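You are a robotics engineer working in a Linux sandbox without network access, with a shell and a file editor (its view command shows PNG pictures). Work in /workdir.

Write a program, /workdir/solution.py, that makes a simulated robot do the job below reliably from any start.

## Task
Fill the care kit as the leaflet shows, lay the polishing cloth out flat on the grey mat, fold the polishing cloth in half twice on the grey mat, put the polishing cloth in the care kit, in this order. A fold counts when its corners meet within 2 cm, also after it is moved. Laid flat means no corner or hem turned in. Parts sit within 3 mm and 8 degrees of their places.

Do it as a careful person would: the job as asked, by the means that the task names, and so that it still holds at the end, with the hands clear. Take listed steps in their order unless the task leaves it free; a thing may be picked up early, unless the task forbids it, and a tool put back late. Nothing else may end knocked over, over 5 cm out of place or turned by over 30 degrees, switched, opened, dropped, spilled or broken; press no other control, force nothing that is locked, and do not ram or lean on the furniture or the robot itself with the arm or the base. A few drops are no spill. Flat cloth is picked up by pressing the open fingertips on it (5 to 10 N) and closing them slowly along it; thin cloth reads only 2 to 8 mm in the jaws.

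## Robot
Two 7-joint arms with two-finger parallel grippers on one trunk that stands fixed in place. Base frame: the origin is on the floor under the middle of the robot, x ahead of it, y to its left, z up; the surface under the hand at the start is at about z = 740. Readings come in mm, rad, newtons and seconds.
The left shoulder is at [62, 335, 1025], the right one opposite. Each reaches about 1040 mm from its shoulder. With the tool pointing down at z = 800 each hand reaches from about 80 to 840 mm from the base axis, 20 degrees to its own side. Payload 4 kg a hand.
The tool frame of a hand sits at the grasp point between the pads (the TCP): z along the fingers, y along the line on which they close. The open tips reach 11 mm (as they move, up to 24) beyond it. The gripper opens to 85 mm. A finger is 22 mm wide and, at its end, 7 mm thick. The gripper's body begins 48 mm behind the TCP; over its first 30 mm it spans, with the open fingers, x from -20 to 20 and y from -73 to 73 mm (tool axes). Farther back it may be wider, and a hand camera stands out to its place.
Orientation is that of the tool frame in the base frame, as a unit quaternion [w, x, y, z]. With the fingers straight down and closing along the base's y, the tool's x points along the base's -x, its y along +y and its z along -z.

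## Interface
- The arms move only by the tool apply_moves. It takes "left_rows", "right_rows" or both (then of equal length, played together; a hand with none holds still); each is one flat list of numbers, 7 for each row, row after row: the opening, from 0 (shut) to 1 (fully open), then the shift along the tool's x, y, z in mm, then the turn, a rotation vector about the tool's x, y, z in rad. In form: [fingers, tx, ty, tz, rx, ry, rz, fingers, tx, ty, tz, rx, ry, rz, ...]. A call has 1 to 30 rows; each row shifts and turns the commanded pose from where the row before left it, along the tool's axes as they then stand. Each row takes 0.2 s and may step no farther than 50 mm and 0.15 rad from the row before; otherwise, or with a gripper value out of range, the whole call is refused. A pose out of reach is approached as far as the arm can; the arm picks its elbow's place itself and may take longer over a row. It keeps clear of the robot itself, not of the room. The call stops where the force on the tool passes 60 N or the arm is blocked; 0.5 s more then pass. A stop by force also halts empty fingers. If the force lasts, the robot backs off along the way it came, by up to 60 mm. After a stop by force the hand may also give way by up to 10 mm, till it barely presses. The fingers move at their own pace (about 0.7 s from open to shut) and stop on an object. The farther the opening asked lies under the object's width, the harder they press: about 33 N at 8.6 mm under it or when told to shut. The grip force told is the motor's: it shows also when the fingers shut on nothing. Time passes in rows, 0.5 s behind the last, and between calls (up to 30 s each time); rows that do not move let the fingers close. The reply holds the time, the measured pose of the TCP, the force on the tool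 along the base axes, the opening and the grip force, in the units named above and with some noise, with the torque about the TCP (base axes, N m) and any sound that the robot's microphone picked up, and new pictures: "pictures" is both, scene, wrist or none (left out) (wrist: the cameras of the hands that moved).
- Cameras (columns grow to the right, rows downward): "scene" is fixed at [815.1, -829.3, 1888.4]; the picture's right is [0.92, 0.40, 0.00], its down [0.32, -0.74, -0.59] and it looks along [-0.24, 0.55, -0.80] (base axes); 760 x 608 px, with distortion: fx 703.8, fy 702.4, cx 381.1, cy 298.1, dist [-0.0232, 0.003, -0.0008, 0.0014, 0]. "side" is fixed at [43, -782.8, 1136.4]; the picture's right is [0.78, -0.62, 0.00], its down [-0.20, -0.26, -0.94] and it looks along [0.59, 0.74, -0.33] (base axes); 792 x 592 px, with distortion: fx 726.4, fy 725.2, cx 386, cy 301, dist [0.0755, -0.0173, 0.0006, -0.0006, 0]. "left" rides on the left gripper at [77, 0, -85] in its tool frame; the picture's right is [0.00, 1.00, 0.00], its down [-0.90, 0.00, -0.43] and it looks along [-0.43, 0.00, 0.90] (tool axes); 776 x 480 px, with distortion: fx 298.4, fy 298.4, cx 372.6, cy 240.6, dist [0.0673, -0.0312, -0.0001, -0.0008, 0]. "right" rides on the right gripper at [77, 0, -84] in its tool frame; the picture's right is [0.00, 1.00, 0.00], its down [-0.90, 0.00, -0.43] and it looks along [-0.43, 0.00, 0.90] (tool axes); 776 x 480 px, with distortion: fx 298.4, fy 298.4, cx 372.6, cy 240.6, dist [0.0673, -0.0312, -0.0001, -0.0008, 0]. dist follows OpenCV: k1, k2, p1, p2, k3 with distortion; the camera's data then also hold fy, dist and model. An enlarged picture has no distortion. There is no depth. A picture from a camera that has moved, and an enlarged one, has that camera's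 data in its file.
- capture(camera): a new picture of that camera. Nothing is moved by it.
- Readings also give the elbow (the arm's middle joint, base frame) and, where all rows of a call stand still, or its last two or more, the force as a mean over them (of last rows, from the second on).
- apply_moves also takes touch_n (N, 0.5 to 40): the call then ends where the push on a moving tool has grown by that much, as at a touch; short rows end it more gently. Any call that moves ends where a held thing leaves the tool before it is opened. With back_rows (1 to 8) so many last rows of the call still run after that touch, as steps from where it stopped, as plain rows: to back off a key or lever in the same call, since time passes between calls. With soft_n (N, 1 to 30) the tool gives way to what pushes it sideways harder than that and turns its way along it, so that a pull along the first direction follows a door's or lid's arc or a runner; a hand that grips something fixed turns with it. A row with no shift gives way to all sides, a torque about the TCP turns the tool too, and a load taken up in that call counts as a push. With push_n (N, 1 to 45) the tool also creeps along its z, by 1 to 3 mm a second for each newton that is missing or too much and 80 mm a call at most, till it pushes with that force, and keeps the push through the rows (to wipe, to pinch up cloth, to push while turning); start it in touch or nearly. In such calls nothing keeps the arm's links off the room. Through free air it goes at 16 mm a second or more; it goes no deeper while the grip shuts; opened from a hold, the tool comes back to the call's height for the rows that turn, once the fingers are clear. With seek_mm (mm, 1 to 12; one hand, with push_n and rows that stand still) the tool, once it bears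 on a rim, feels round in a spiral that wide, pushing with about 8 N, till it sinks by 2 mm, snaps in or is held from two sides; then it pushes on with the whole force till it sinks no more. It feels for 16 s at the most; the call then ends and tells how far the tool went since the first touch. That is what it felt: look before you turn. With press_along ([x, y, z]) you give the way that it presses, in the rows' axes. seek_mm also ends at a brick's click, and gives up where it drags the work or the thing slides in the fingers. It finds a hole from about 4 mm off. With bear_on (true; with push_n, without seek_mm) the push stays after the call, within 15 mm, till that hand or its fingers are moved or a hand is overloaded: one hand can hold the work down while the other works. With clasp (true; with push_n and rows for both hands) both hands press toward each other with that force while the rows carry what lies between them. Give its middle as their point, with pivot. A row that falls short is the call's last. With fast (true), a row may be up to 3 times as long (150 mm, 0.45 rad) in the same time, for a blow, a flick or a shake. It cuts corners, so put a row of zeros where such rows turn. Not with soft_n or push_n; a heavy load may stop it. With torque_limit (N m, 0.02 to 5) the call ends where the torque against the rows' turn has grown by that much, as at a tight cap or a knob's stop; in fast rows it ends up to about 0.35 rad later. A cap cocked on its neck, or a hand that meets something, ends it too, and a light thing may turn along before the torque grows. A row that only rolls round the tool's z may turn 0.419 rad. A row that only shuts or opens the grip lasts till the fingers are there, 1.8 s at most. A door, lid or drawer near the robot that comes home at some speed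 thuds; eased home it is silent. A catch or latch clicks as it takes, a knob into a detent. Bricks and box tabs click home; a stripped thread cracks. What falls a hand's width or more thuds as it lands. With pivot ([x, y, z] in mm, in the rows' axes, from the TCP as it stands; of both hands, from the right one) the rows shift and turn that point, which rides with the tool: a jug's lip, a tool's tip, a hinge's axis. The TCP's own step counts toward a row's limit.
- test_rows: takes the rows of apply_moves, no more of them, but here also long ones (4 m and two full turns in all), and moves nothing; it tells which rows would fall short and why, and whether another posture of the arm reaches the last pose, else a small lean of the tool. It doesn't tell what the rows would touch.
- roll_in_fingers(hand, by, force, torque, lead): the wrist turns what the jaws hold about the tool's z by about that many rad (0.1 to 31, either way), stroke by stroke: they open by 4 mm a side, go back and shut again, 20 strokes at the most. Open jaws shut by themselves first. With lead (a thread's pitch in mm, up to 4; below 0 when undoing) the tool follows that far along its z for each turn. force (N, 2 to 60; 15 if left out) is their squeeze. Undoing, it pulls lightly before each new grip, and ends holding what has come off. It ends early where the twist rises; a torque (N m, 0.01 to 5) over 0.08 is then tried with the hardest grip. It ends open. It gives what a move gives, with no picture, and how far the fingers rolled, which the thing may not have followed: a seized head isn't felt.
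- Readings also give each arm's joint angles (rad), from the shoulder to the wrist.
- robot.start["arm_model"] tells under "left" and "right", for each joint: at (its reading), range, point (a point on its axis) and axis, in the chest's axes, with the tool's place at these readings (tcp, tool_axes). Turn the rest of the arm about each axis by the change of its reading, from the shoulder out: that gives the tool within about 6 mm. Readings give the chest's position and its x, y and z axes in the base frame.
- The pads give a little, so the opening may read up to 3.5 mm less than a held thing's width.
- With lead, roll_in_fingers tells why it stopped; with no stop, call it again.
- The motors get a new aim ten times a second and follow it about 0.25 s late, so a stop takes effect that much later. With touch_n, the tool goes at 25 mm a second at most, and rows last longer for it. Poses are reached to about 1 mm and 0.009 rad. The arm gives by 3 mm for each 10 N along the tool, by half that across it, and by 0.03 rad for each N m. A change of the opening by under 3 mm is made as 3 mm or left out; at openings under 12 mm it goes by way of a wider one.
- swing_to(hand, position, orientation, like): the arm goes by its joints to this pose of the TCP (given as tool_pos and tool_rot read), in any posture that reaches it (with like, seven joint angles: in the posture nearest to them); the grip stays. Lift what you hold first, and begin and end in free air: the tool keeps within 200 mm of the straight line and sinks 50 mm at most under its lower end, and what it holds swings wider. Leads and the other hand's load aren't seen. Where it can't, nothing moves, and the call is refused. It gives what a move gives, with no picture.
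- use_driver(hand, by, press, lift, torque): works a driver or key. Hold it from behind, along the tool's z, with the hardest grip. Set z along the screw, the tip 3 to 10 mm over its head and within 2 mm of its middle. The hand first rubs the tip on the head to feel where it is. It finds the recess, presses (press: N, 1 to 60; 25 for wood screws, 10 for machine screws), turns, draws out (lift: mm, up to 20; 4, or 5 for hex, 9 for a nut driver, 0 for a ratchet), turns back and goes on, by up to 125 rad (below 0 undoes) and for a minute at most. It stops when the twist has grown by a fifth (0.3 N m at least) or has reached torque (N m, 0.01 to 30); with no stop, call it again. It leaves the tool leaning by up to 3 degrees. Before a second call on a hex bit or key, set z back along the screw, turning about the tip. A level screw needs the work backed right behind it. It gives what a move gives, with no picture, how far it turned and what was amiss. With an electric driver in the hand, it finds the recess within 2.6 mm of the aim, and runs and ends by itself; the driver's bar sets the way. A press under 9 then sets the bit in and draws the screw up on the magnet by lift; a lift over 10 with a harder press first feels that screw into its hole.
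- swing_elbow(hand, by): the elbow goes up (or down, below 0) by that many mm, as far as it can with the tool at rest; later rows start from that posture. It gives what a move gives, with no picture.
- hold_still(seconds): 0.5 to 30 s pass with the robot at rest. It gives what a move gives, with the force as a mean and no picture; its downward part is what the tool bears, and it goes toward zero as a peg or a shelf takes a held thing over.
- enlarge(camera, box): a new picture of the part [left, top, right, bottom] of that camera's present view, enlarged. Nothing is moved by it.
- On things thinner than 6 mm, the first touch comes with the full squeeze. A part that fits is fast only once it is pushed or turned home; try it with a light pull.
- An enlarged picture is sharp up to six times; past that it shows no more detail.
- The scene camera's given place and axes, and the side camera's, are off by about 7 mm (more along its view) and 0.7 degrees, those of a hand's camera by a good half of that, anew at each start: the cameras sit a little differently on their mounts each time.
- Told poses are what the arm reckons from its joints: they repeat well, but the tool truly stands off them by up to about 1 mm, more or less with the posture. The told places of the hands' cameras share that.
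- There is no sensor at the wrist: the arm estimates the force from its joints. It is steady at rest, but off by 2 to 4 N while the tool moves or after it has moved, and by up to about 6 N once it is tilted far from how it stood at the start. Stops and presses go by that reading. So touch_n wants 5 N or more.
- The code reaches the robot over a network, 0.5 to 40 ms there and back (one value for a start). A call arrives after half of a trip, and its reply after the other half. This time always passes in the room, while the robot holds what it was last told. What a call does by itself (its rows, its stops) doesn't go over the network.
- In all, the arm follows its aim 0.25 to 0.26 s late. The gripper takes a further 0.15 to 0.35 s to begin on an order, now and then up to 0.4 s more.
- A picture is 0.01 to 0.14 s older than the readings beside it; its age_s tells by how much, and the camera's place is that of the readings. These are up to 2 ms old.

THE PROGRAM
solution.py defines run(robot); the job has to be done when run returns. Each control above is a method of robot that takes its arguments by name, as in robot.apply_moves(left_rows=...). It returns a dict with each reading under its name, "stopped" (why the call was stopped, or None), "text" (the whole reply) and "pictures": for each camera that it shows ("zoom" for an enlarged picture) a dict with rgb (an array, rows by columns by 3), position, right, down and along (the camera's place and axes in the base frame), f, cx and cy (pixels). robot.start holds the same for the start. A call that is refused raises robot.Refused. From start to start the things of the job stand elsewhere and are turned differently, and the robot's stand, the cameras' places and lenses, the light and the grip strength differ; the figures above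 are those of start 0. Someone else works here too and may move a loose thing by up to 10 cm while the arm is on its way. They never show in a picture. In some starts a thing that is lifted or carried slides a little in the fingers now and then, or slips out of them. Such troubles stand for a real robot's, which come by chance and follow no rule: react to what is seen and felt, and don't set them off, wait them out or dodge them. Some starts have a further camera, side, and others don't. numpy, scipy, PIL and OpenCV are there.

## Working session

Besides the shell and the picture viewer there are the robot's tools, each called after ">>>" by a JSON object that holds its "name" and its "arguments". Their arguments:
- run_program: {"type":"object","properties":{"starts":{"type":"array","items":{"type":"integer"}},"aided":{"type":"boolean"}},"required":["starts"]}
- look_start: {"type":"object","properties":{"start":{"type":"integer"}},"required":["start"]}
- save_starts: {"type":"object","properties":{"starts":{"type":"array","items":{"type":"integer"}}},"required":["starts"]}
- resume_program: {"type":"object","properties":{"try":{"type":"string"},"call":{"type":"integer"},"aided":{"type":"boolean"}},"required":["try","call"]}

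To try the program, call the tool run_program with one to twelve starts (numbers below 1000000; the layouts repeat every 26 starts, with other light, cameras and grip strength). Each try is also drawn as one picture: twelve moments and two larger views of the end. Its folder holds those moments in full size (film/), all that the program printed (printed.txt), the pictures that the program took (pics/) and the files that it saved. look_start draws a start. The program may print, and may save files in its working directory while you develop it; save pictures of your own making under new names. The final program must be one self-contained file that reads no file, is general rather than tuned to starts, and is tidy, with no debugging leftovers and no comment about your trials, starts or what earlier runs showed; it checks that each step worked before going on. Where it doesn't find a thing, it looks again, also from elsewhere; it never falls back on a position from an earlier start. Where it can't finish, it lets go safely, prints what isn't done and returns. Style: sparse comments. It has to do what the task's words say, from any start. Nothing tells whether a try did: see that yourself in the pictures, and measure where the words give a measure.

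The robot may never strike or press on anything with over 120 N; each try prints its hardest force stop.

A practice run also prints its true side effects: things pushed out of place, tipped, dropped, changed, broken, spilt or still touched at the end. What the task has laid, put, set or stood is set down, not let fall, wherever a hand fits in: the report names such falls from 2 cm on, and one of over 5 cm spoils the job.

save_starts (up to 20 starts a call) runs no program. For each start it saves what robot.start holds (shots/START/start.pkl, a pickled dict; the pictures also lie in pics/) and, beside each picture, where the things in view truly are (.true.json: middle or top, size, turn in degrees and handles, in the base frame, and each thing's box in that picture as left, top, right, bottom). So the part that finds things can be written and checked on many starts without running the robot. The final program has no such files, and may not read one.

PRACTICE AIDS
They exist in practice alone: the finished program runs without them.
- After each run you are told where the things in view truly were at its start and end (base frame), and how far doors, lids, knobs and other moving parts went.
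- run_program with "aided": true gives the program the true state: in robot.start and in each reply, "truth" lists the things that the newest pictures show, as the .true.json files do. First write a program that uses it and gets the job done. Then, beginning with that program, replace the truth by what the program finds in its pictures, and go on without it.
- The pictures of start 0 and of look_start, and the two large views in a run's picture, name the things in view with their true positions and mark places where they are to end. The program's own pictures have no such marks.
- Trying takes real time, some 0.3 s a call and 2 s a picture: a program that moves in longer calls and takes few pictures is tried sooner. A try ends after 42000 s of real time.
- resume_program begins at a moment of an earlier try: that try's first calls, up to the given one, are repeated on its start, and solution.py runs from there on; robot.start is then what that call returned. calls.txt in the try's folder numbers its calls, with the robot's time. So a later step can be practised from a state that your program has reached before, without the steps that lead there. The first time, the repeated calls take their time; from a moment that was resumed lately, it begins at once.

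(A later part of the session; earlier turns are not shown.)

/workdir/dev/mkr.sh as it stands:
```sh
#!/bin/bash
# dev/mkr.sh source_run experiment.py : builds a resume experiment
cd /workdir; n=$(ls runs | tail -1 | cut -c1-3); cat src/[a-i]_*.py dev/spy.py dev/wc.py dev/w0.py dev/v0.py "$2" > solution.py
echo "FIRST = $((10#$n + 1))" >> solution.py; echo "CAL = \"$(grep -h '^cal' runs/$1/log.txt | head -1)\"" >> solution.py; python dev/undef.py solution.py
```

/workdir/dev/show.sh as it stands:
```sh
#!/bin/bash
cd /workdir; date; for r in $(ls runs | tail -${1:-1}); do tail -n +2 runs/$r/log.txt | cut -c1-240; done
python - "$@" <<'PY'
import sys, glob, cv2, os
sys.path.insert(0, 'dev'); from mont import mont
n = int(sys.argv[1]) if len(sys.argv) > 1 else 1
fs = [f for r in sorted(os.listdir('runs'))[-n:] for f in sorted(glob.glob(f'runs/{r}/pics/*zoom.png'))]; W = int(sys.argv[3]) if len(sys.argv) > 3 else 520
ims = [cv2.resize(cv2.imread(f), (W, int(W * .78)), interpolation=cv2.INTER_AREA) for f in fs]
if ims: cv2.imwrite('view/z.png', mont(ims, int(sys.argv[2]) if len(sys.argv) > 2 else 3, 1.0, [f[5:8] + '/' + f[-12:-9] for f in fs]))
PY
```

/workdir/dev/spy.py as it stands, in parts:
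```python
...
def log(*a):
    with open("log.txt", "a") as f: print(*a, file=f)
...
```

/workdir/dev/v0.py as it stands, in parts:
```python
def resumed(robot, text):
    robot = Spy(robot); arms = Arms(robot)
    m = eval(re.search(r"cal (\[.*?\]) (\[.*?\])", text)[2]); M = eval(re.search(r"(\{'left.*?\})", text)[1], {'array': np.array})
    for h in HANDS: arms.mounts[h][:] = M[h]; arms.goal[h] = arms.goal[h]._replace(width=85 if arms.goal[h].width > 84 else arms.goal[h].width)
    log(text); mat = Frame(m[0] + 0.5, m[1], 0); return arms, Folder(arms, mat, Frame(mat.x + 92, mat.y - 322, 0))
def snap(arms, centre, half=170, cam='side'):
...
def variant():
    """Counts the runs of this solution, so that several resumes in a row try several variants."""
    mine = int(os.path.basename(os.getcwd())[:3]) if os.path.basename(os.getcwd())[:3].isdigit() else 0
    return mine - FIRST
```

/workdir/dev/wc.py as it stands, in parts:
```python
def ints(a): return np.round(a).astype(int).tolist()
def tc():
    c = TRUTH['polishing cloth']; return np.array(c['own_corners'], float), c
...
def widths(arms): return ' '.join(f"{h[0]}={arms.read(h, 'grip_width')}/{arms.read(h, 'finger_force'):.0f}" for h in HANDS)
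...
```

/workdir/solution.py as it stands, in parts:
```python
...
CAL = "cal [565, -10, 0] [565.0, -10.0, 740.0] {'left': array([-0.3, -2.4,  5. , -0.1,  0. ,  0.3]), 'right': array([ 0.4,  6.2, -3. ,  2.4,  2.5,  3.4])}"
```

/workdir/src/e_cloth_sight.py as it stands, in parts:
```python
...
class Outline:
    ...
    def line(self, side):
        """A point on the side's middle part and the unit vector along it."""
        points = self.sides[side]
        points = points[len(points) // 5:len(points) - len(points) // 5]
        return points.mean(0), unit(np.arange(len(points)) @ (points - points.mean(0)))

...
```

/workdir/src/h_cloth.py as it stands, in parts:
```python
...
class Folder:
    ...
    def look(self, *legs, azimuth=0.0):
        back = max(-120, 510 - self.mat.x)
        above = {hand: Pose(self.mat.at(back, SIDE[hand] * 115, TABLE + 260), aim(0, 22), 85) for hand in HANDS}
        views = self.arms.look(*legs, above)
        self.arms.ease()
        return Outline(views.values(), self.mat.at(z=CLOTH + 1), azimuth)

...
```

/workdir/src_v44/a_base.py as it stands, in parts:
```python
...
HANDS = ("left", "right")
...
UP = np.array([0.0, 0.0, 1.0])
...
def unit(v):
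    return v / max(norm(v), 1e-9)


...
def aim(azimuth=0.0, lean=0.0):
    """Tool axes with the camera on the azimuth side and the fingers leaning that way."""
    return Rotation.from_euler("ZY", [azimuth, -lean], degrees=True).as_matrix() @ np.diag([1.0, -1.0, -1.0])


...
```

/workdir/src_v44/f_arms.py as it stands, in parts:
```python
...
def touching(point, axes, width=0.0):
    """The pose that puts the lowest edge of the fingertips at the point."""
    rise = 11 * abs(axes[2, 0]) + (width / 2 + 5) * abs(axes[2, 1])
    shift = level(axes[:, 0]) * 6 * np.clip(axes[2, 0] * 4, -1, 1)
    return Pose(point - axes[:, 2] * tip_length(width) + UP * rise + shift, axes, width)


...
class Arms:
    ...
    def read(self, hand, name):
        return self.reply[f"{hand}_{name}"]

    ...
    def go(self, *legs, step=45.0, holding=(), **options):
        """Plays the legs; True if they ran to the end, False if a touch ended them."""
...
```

View /workdir/view/z.png

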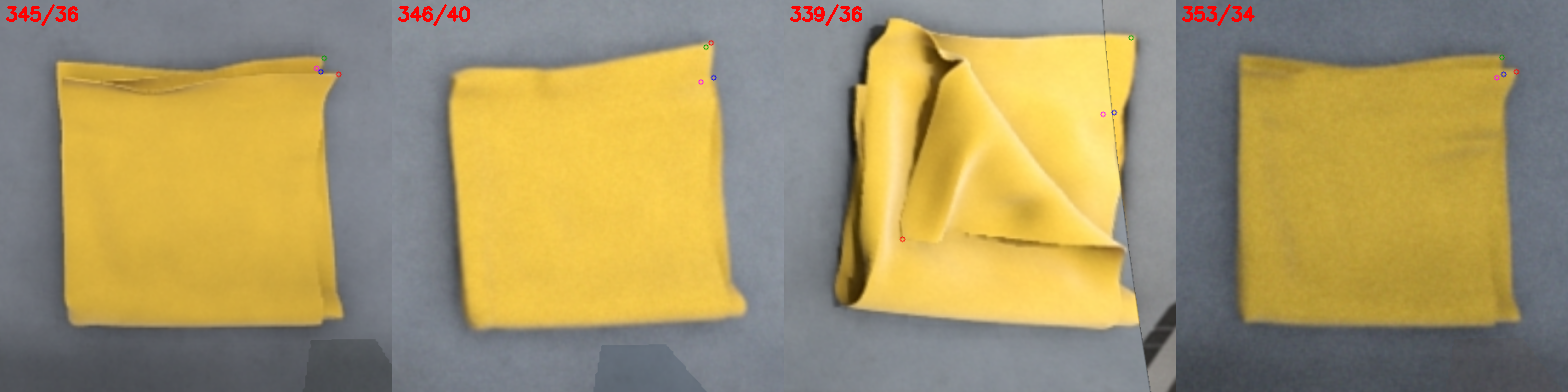

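```bash
cd /workdir; for r in 338 340 357 360; do echo == $r; head -16 runs/045_start$r/log.txt | tail -15 | cut -c1-190; done; python dev/tv.py 4 0.85 230 045_338:6 045_340:6 045_357:6 045_360:6 045_338:24 045_340:21 045_357:20 045_360:17 045_339:6 045_345:6 045_346:6 045_353:6
```

```text
== 338
  [6] see A=0.417 L=[343, 56, 294, 152] tips=[121, 83, 86, 98, 75] T [[506, -50], [457, -130], [724, -157], [728, 84]] open=0.44 top=772 max=345
[6] t=27.9 flatten
[6] t=27.9 spread
   pinch 38 l=7.2/8 r=7.2/8
    <17> stopped in row 7 (right hand): the held thing left the tool; the commanded pose is now the measured one
   MISHAP Slipped('the right hand lost its hold')
[17] t=54.2 put_down
  [24] see A=0.366 L=[338, 37, 293, 93] tips=[92, 98, 115, 122, 113, 94, 116] T [[553, -141], [442, -124], [658, -69], [733, 81]] open=0.4 top=790 max=356
   reached 1 False
[24] t=73.6 flatten
[24] t=73.6 spread
   pinch 38 l=4.7/4 r=6.8/8
  [38] see A=0.685 L=[265, 263, 162, 309] tips=[96, 122, 86, 95] T [[514, 20], [623, -230], [681, -133], [764, 115]] open=0.71 top=763 max=373
   reached 1 False
[38] t=108.4 flatten
== 340
  [6] see A=0.419 L=[149, 344, 57, 295] tips=[75, 120, 81, 90, 98] T [[545, 4], [524, -84], [785, -22], [710, 206]] open=0.44 top=772 max=345
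[6] t=31.5 flatten
[6] t=31.5 spread
   pinch 38 l=6.0/11 r=6.5/17
  [15] see A=0.876 L=[282, 276, 290, 251] tips=[104, 99, 100] T [[525, 136], [532, -142], [809, -143], [806, 110]] open=0.9 top=763 max=398
[15] t=59.6 tug
  [17] see A=0.951 L=[289, 276, 295, 294] tips=[97, 91, 97] T [[531, 133], [532, -143], [815, -167], [822, 128]] open=0.98 top=750 max=413
[17] t=67.1 tug
  [19] see A=0.963 L=[295, 297, 284, 294] tips=[96, 93, 91] T [[522, 138], [531, -146], [814, -167], [820, 127]] open=0.99 top=749 max=422
[19] t=73.2 tug
  [21] see A=0.962 L=[295, 296, 286, 294] tips=[95, 91, 88] T [[521, 139], [518, -147], [801, -176], [816, 118]] open=0.99 top=748 max=421
   reached 1 False
[21] t=79.3 flatten
[21] t=79.3 spread
   pinch 38 l=1.7/41 r=1.7/41
== 357
  [6] see A=0.418 L=[341, 56, 292, 155] tips=[117, 81, 124, 89, 98, 76] T [[565, 168], [521, 91], [788, 74], [782, 315]] open=0.44 top=770 max=344
[6] t=28.6 flatten
[6] t=28.6 spread
   pinch 38 l=2.0/41 r=2.4/5
  [16] see A=0.917 L=[279, 291, 281, 290] tips=[87, 115, 89, 95] T [[523, 241], [516, -54], [791, -39], [801, 246]] open=0.95 top=751 max=414
[16] t=62.7 tug
  [18] see A=0.949 L=[295, 297, 288, 288] tips=[91, 89, 87] T [[504, 246], [501, -56], [791, -39], [800, 238]] open=0.98 top=753 max=419
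[18] t=68.9 tug
  [20] see A=0.955 L=[295, 298, 289, 294] tips=[92, 120, 88, 86] T [[506, 243], [508, -58], [796, -46], [802, 242]] open=0.99 top=748 max=420
   reached 1 False
[20] t=76.3 flatten
[20] t=76.3 spread
   pinch 38 l=2.0/12 r=2.0/4
  [34] see A=0.856 L=[254, 292, 257, 285] tips=[122, 101, 101, 104] T [[759, 248], [764, -50], [536, -38], [544, 255]] open=0.88 top=752 max=376
[34] t=103.0 tug
== 360
  [6] see A=0.419 L=[343, 55, 299, 142] tips=[78, 120, 84, 88, 97] T [[516, 57], [458, -13], [721, -75], [754, 164]] open=0.44 top=771 max=345
[6] t=32.3 flatten
[6] t=32.3 spread
   pinch 38 l=2.5/23 r=2.2/8
  [17] see A=0.845 L=[279, 290, 262, 254] tips=[85, 101, 99, 97] T [[522, 138], [550, -155], [813, -143], [802, 112]] open=0.88 top=763 max=405
[17] t=62.1 tug
  [19] see A=0.903 L=[284, 289, 284, 262] tips=[85, 101, 110, 98] T [[534, 139], [549, -155], [836, -134], [821, 130]] open=0.93 top=755 max=407
[19] t=70.0 tug
  [21] see A=0.909 L=[282, 288, 286, 263] tips=[85, 105, 107, 99] T [[546, 150], [556, -143], [850, -115], [832, 147]] open=0.94 top=753 max=403
   reached 1 False
[21] t=77.6 flatten
[21] t=77.6 spread
   pinch 38 l=2.5/8 r=1.4/23
  [34] see A=0.783 L=[229, 280, 244, 280] tips=[111, 88, 118, 92] T [[765, 90], [765, -157], [566, -149], [570, 134]] open=0.81 top=760 max=350
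   reached 1 False
```

View /workdir/view/z.png

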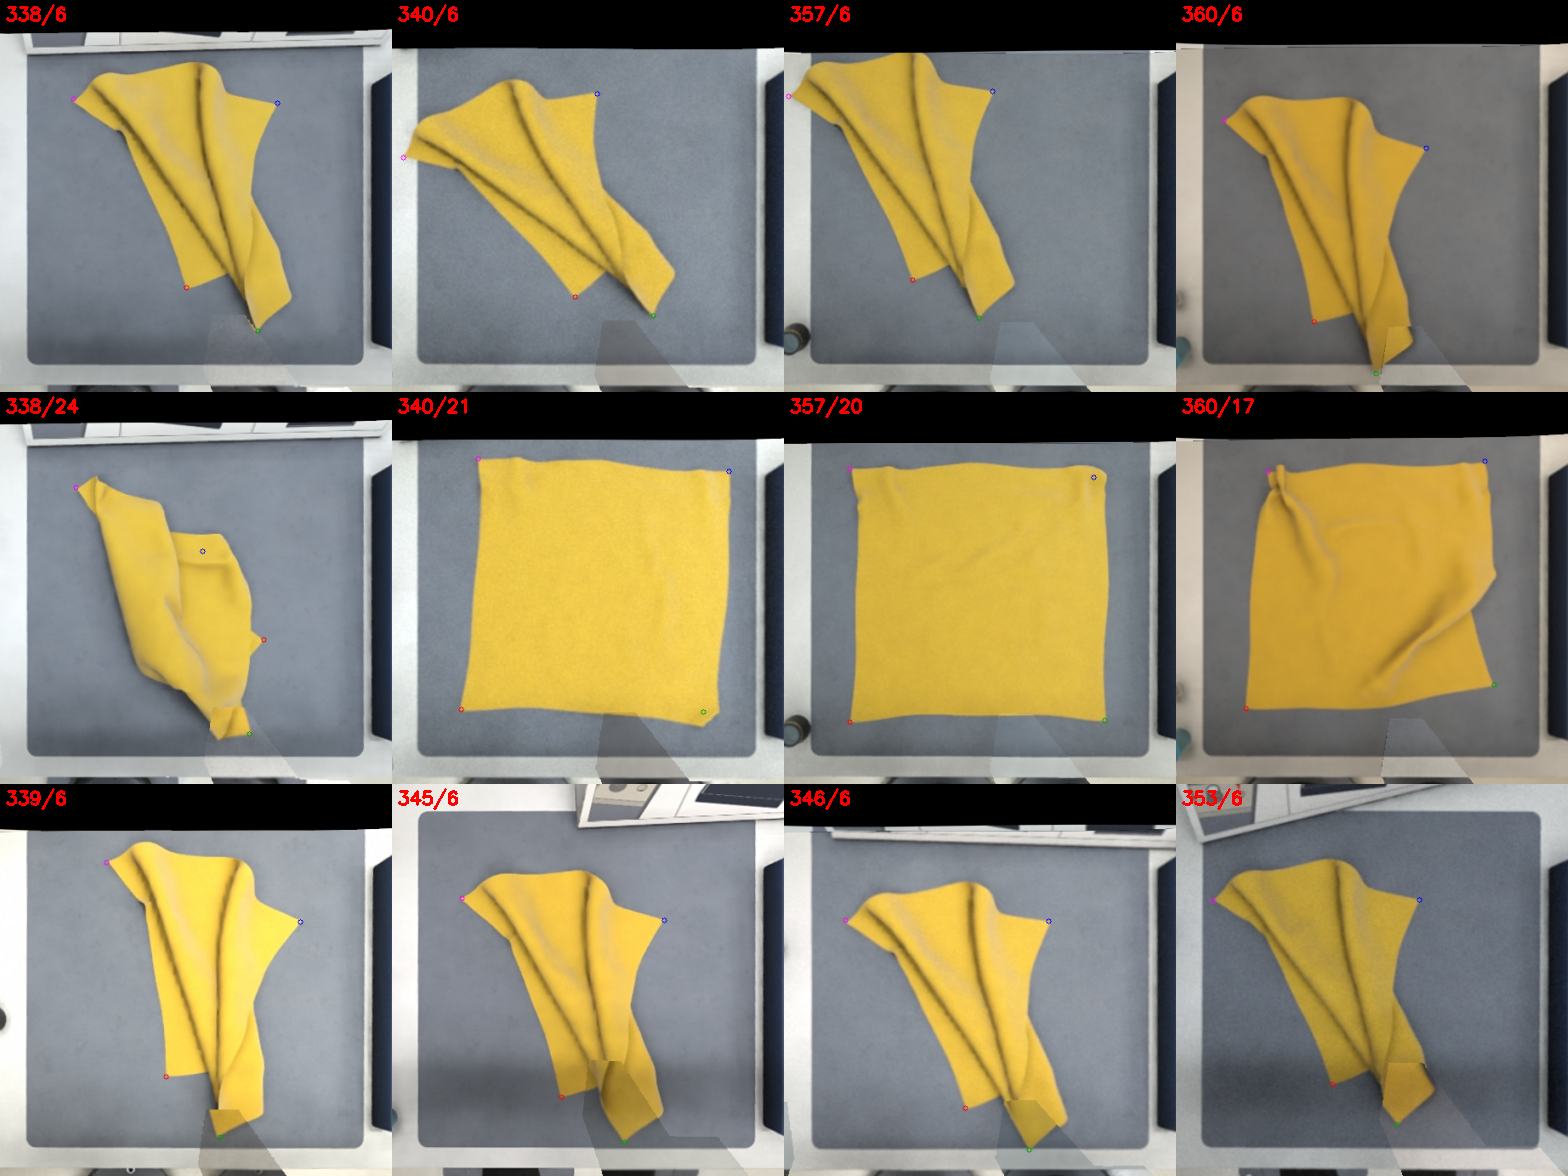

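```bash
cd /workdir; cat > dev/e5.py <<'E'
def tell(f, tag, centre=None, half=100):
    if centre is not None: snap(f.arms, centre, half)
    log('   ', tag, widths(f.arms), [f.arms.read(h, 'contact_force') for h in HANDS], ints(tc()[0]))
def missing(self, corner):
    (a, u), (b, v) = self.line(corner - 1), self.line(corner)
    due = a + u * np.cross(b - a, v)[2] / np.cross(u, v)[2]
    return due, min(self.points - due, key=norm)
def run(robot):
    arms, f = resumed(robot, CAL); log(os.getcwd(), variant())
    cloth = f.look(); due, gap = missing(cloth, 2); log(ints(due), gap); h = "right"; inward = unit(cloth.centre - due)
    edge = due + inward * (gap @ inward)
    C = edge + inward * 15 + UP * 12; tell(f, 'before', C, 55)
    start, length, depth, az = [(22, 30, 1.8, 45), (2, 30, 1.8, 45), (-4, 34, 1.0, 45)][variant() % 3]
    def at(s, z): return {h: touching(edge + inward * s + UP * z, aim(az, 0), 0)}
    arms.go(at(start, 60), at(start, 25), {**at(start, -depth), "step": 9}, at(start, -depth)); tell(f, 'down', C, 55)
    arms.go({**at(start + length / 2, -depth), "rows": 3}); tell(f, 'half', C, 55)
    arms.go({**at(start + length, -depth), "rows": 3}); tell(f, 'end', C, 55)
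    arms.go({**at(start + length, 40), "step": 14}); tell(f, 'up', C, 55)
E
dev/mkr.sh 045_start340 dev/e5.py
```

```text
(no output)
```

>>> {"name": "resume_program", "arguments": {"try": "045_start340", "call": 21, "aided": true}}

```text
start 340: the program ran to its end; ended at 87 s after 11 calls; force stops 0; side effects: none; picture: runs/048_start340/film.png
truly, at the start (base frame, mm): link tube middle [605.0, 343.0, 769.0], turned -121.0 degrees; cleaner bottle middle [522.0, 251.0, 776.0], turned -161.0 degrees; polish tin middle [660.0, 263.0, 754.0], turned 72.0 degrees; black loupe middle [743.0, 316.0, 757.0], turned -96.0 degrees; polishing cloth middle [665.0, 26.0, 748.0], its own corners [[545.0, 4.0, 741.0], [524.0, -84.0, 748.0], [785.0, -22.0, 741.0], [710.0, 206.0, 742.0]], 44% lying open; grey mat top [665.0, -10.0, 740.0], turned -90.0 degrees; care kit top [607.0, -332.0, 745.0], turned -90.0 degrees; care kit middle [645.0, -332.0, 753.0], turned -90.0 degrees
truly, at the end (base frame, mm): link tube middle [605.0, 343.0, 769.0], turned -121.0 degrees; cleaner bottle middle [522.0, 251.0, 776.0], turned -161.0 degrees; polish tin middle [660.0, 263.0, 754.0], turned 72.0 degrees; black loupe middle [743.0, 316.0, 757.0], turned -96.0 degrees; polishing cloth middle [664.0, -23.0, 742.0], its own corners [[521.0, 139.0, 741.0], [534.0, -131.0, 741.0], [801.0, -176.0, 743.0], [816.0, 118.0, 742.0]], 96% lying open; grey mat top [665.0, -10.0, 740.0], turned -90.0 degrees; care kit top [607.0, -332.0, 745.0], turned -90.0 degrees; care kit middle [645.0, -332.0, 753.0], turned -90.0 degrees; care kit leaflet middle [973.0, 26.0, 873.0], turned -78.0 degrees
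```

>>> {"name": "resume_program", "arguments": {"try": "045_start340", "call": 21, "aided": true}}

```text
start 340: the program ran to its end; ended at 87 s after 11 calls; force stops 0; side effects: none; picture: runs/049_start340/film.png
truly, at the start (base frame, mm): link tube middle [605.0, 343.0, 769.0], turned -121.0 degrees; cleaner bottle middle [522.0, 251.0, 776.0], turned -161.0 degrees; polish tin middle [660.0, 263.0, 754.0], turned 72.0 degrees; black loupe middle [743.0, 316.0, 757.0], turned -96.0 degrees; polishing cloth middle [665.0, 26.0, 748.0], its own corners [[545.0, 4.0, 741.0], [524.0, -84.0, 748.0], [785.0, -22.0, 741.0], [710.0, 206.0, 742.0]], 44% lying open; grey mat top [665.0, -10.0, 740.0], turned -90.0 degrees; care kit top [607.0, -332.0, 745.0], turned -90.0 degrees; care kit middle [645.0, -332.0, 753.0], turned -90.0 degrees
truly, at the end (base frame, mm): link tube middle [605.0, 343.0, 769.0], turned -121.0 degrees; cleaner bottle middle [522.0, 251.0, 776.0], turned -161.0 degrees; polish tin middle [660.0, 263.0, 754.0], turned 72.0 degrees; black loupe middle [743.0, 316.0, 757.0], turned -96.0 degrees; polishing cloth middle [663.0, -24.0, 741.0], its own corners [[521.0, 139.0, 741.0], [535.0, -133.0, 742.0], [801.0, -176.0, 743.0], [816.0, 118.0, 742.0]], 98% lying open; grey mat top [665.0, -10.0, 740.0], turned -90.0 degrees; care kit top [607.0, -332.0, 745.0], turned -90.0 degrees; care kit middle [645.0, -332.0, 753.0], turned -90.0 degrees
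```

```bash
cd /workdir; dev/show.sh 2 5 380
```

```text
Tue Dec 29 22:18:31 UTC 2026
/workdir/runs/048_start340 0
  [1] see A=0.964 L=[294, 298, 285, 293] tips=[95, 94, 88] T [[521, 139], [518, -147], [801, -176], [816, 118]] open=0.99 top=748 max=421
[506, -161, 741] [6.3 6.  0. ]
    before l=85.2/0 r=85.2/0 [[0.4, -3.6, 0.6], [-0.1, -2.0, -0.2]] [[521, 139, 741], [518, -147, 741], [801, -176, 743], [816, 118, 743]]
    down l=85.2/0 r=0.0/33 [[0.2, -3.1, 0.5], [0.2, 0.0, 5.7]] [[521, 139, 741], [518, -147, 740], [801, -176, 743], [816, 118, 743]]
    half l=85.2/0 r=0.0/33 [[0.3, -3.1, 0.4], [-0.9, -2.2, 5.9]] [[521, 139, 741], [524, -142, 740], [801, -176, 743], [816, 118, 742]]
    end l=85.2/0 r=0.0/33 [[0.3, -3.0, 0.5], [0.0, -2.1, 3.1]] [[521, 139, 741], [535, -131, 740], [801, -176, 743], [816, 118, 742]]
    up l=85.2/0 r=0.0/32 [[0.4, -3.2, 0.6], [1.1, -0.4, -1.6]] [[521, 139, 741], [534, -131, 741], [801, -176, 743], [816, 118, 742]]
/workdir/runs/049_start340 1
  [1] see A=0.964 L=[294, 298, 285, 294] tips=[99, 94, 87] T [[521, 139], [518, -147], [801, -176], [816, 118]] open=0.99 top=748 max=421
[506, -161, 741] [6.4 6.  0. ]
    before l=85.2/0 r=85.2/0 [[0.4, -3.5, 0.7], [0.0, -2.0, -0.1]] [[521, 139, 741], [518, -147, 741], [801, -176, 743], [816, 118, 743]]
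    down l=85.2/0 r=0.0/33 [[-0.6, -3.8, 0.8], [1.0, -1.5, 6.2]] [[521, 139, 741], [519, -145, 740], [801, -176, 743], [816, 118, 742]]
    half l=85.2/0 r=0.0/33 [[-0.5, -3.7, 0.8], [-1.3, -2.0, 5.8]] [[521, 139, 741], [527, -138, 740], [801, -176, 743], [816, 118, 742]]
    end l=85.2/0 r=0.0/33 [[-0.5, -3.7, 0.9], [-2.1, -3.4, 5.5]] [[521, 139, 741], [538, -128, 740], [801, -176, 743], [816, 118, 742]]
    up l=85.2/0 r=0.0/32 [[-0.5, -3.8, 0.8], [0.3, 0.1, -0.6]] [[521, 139, 741], [535, -133, 742], [801, -176, 743], [816, 118, 742]]
```

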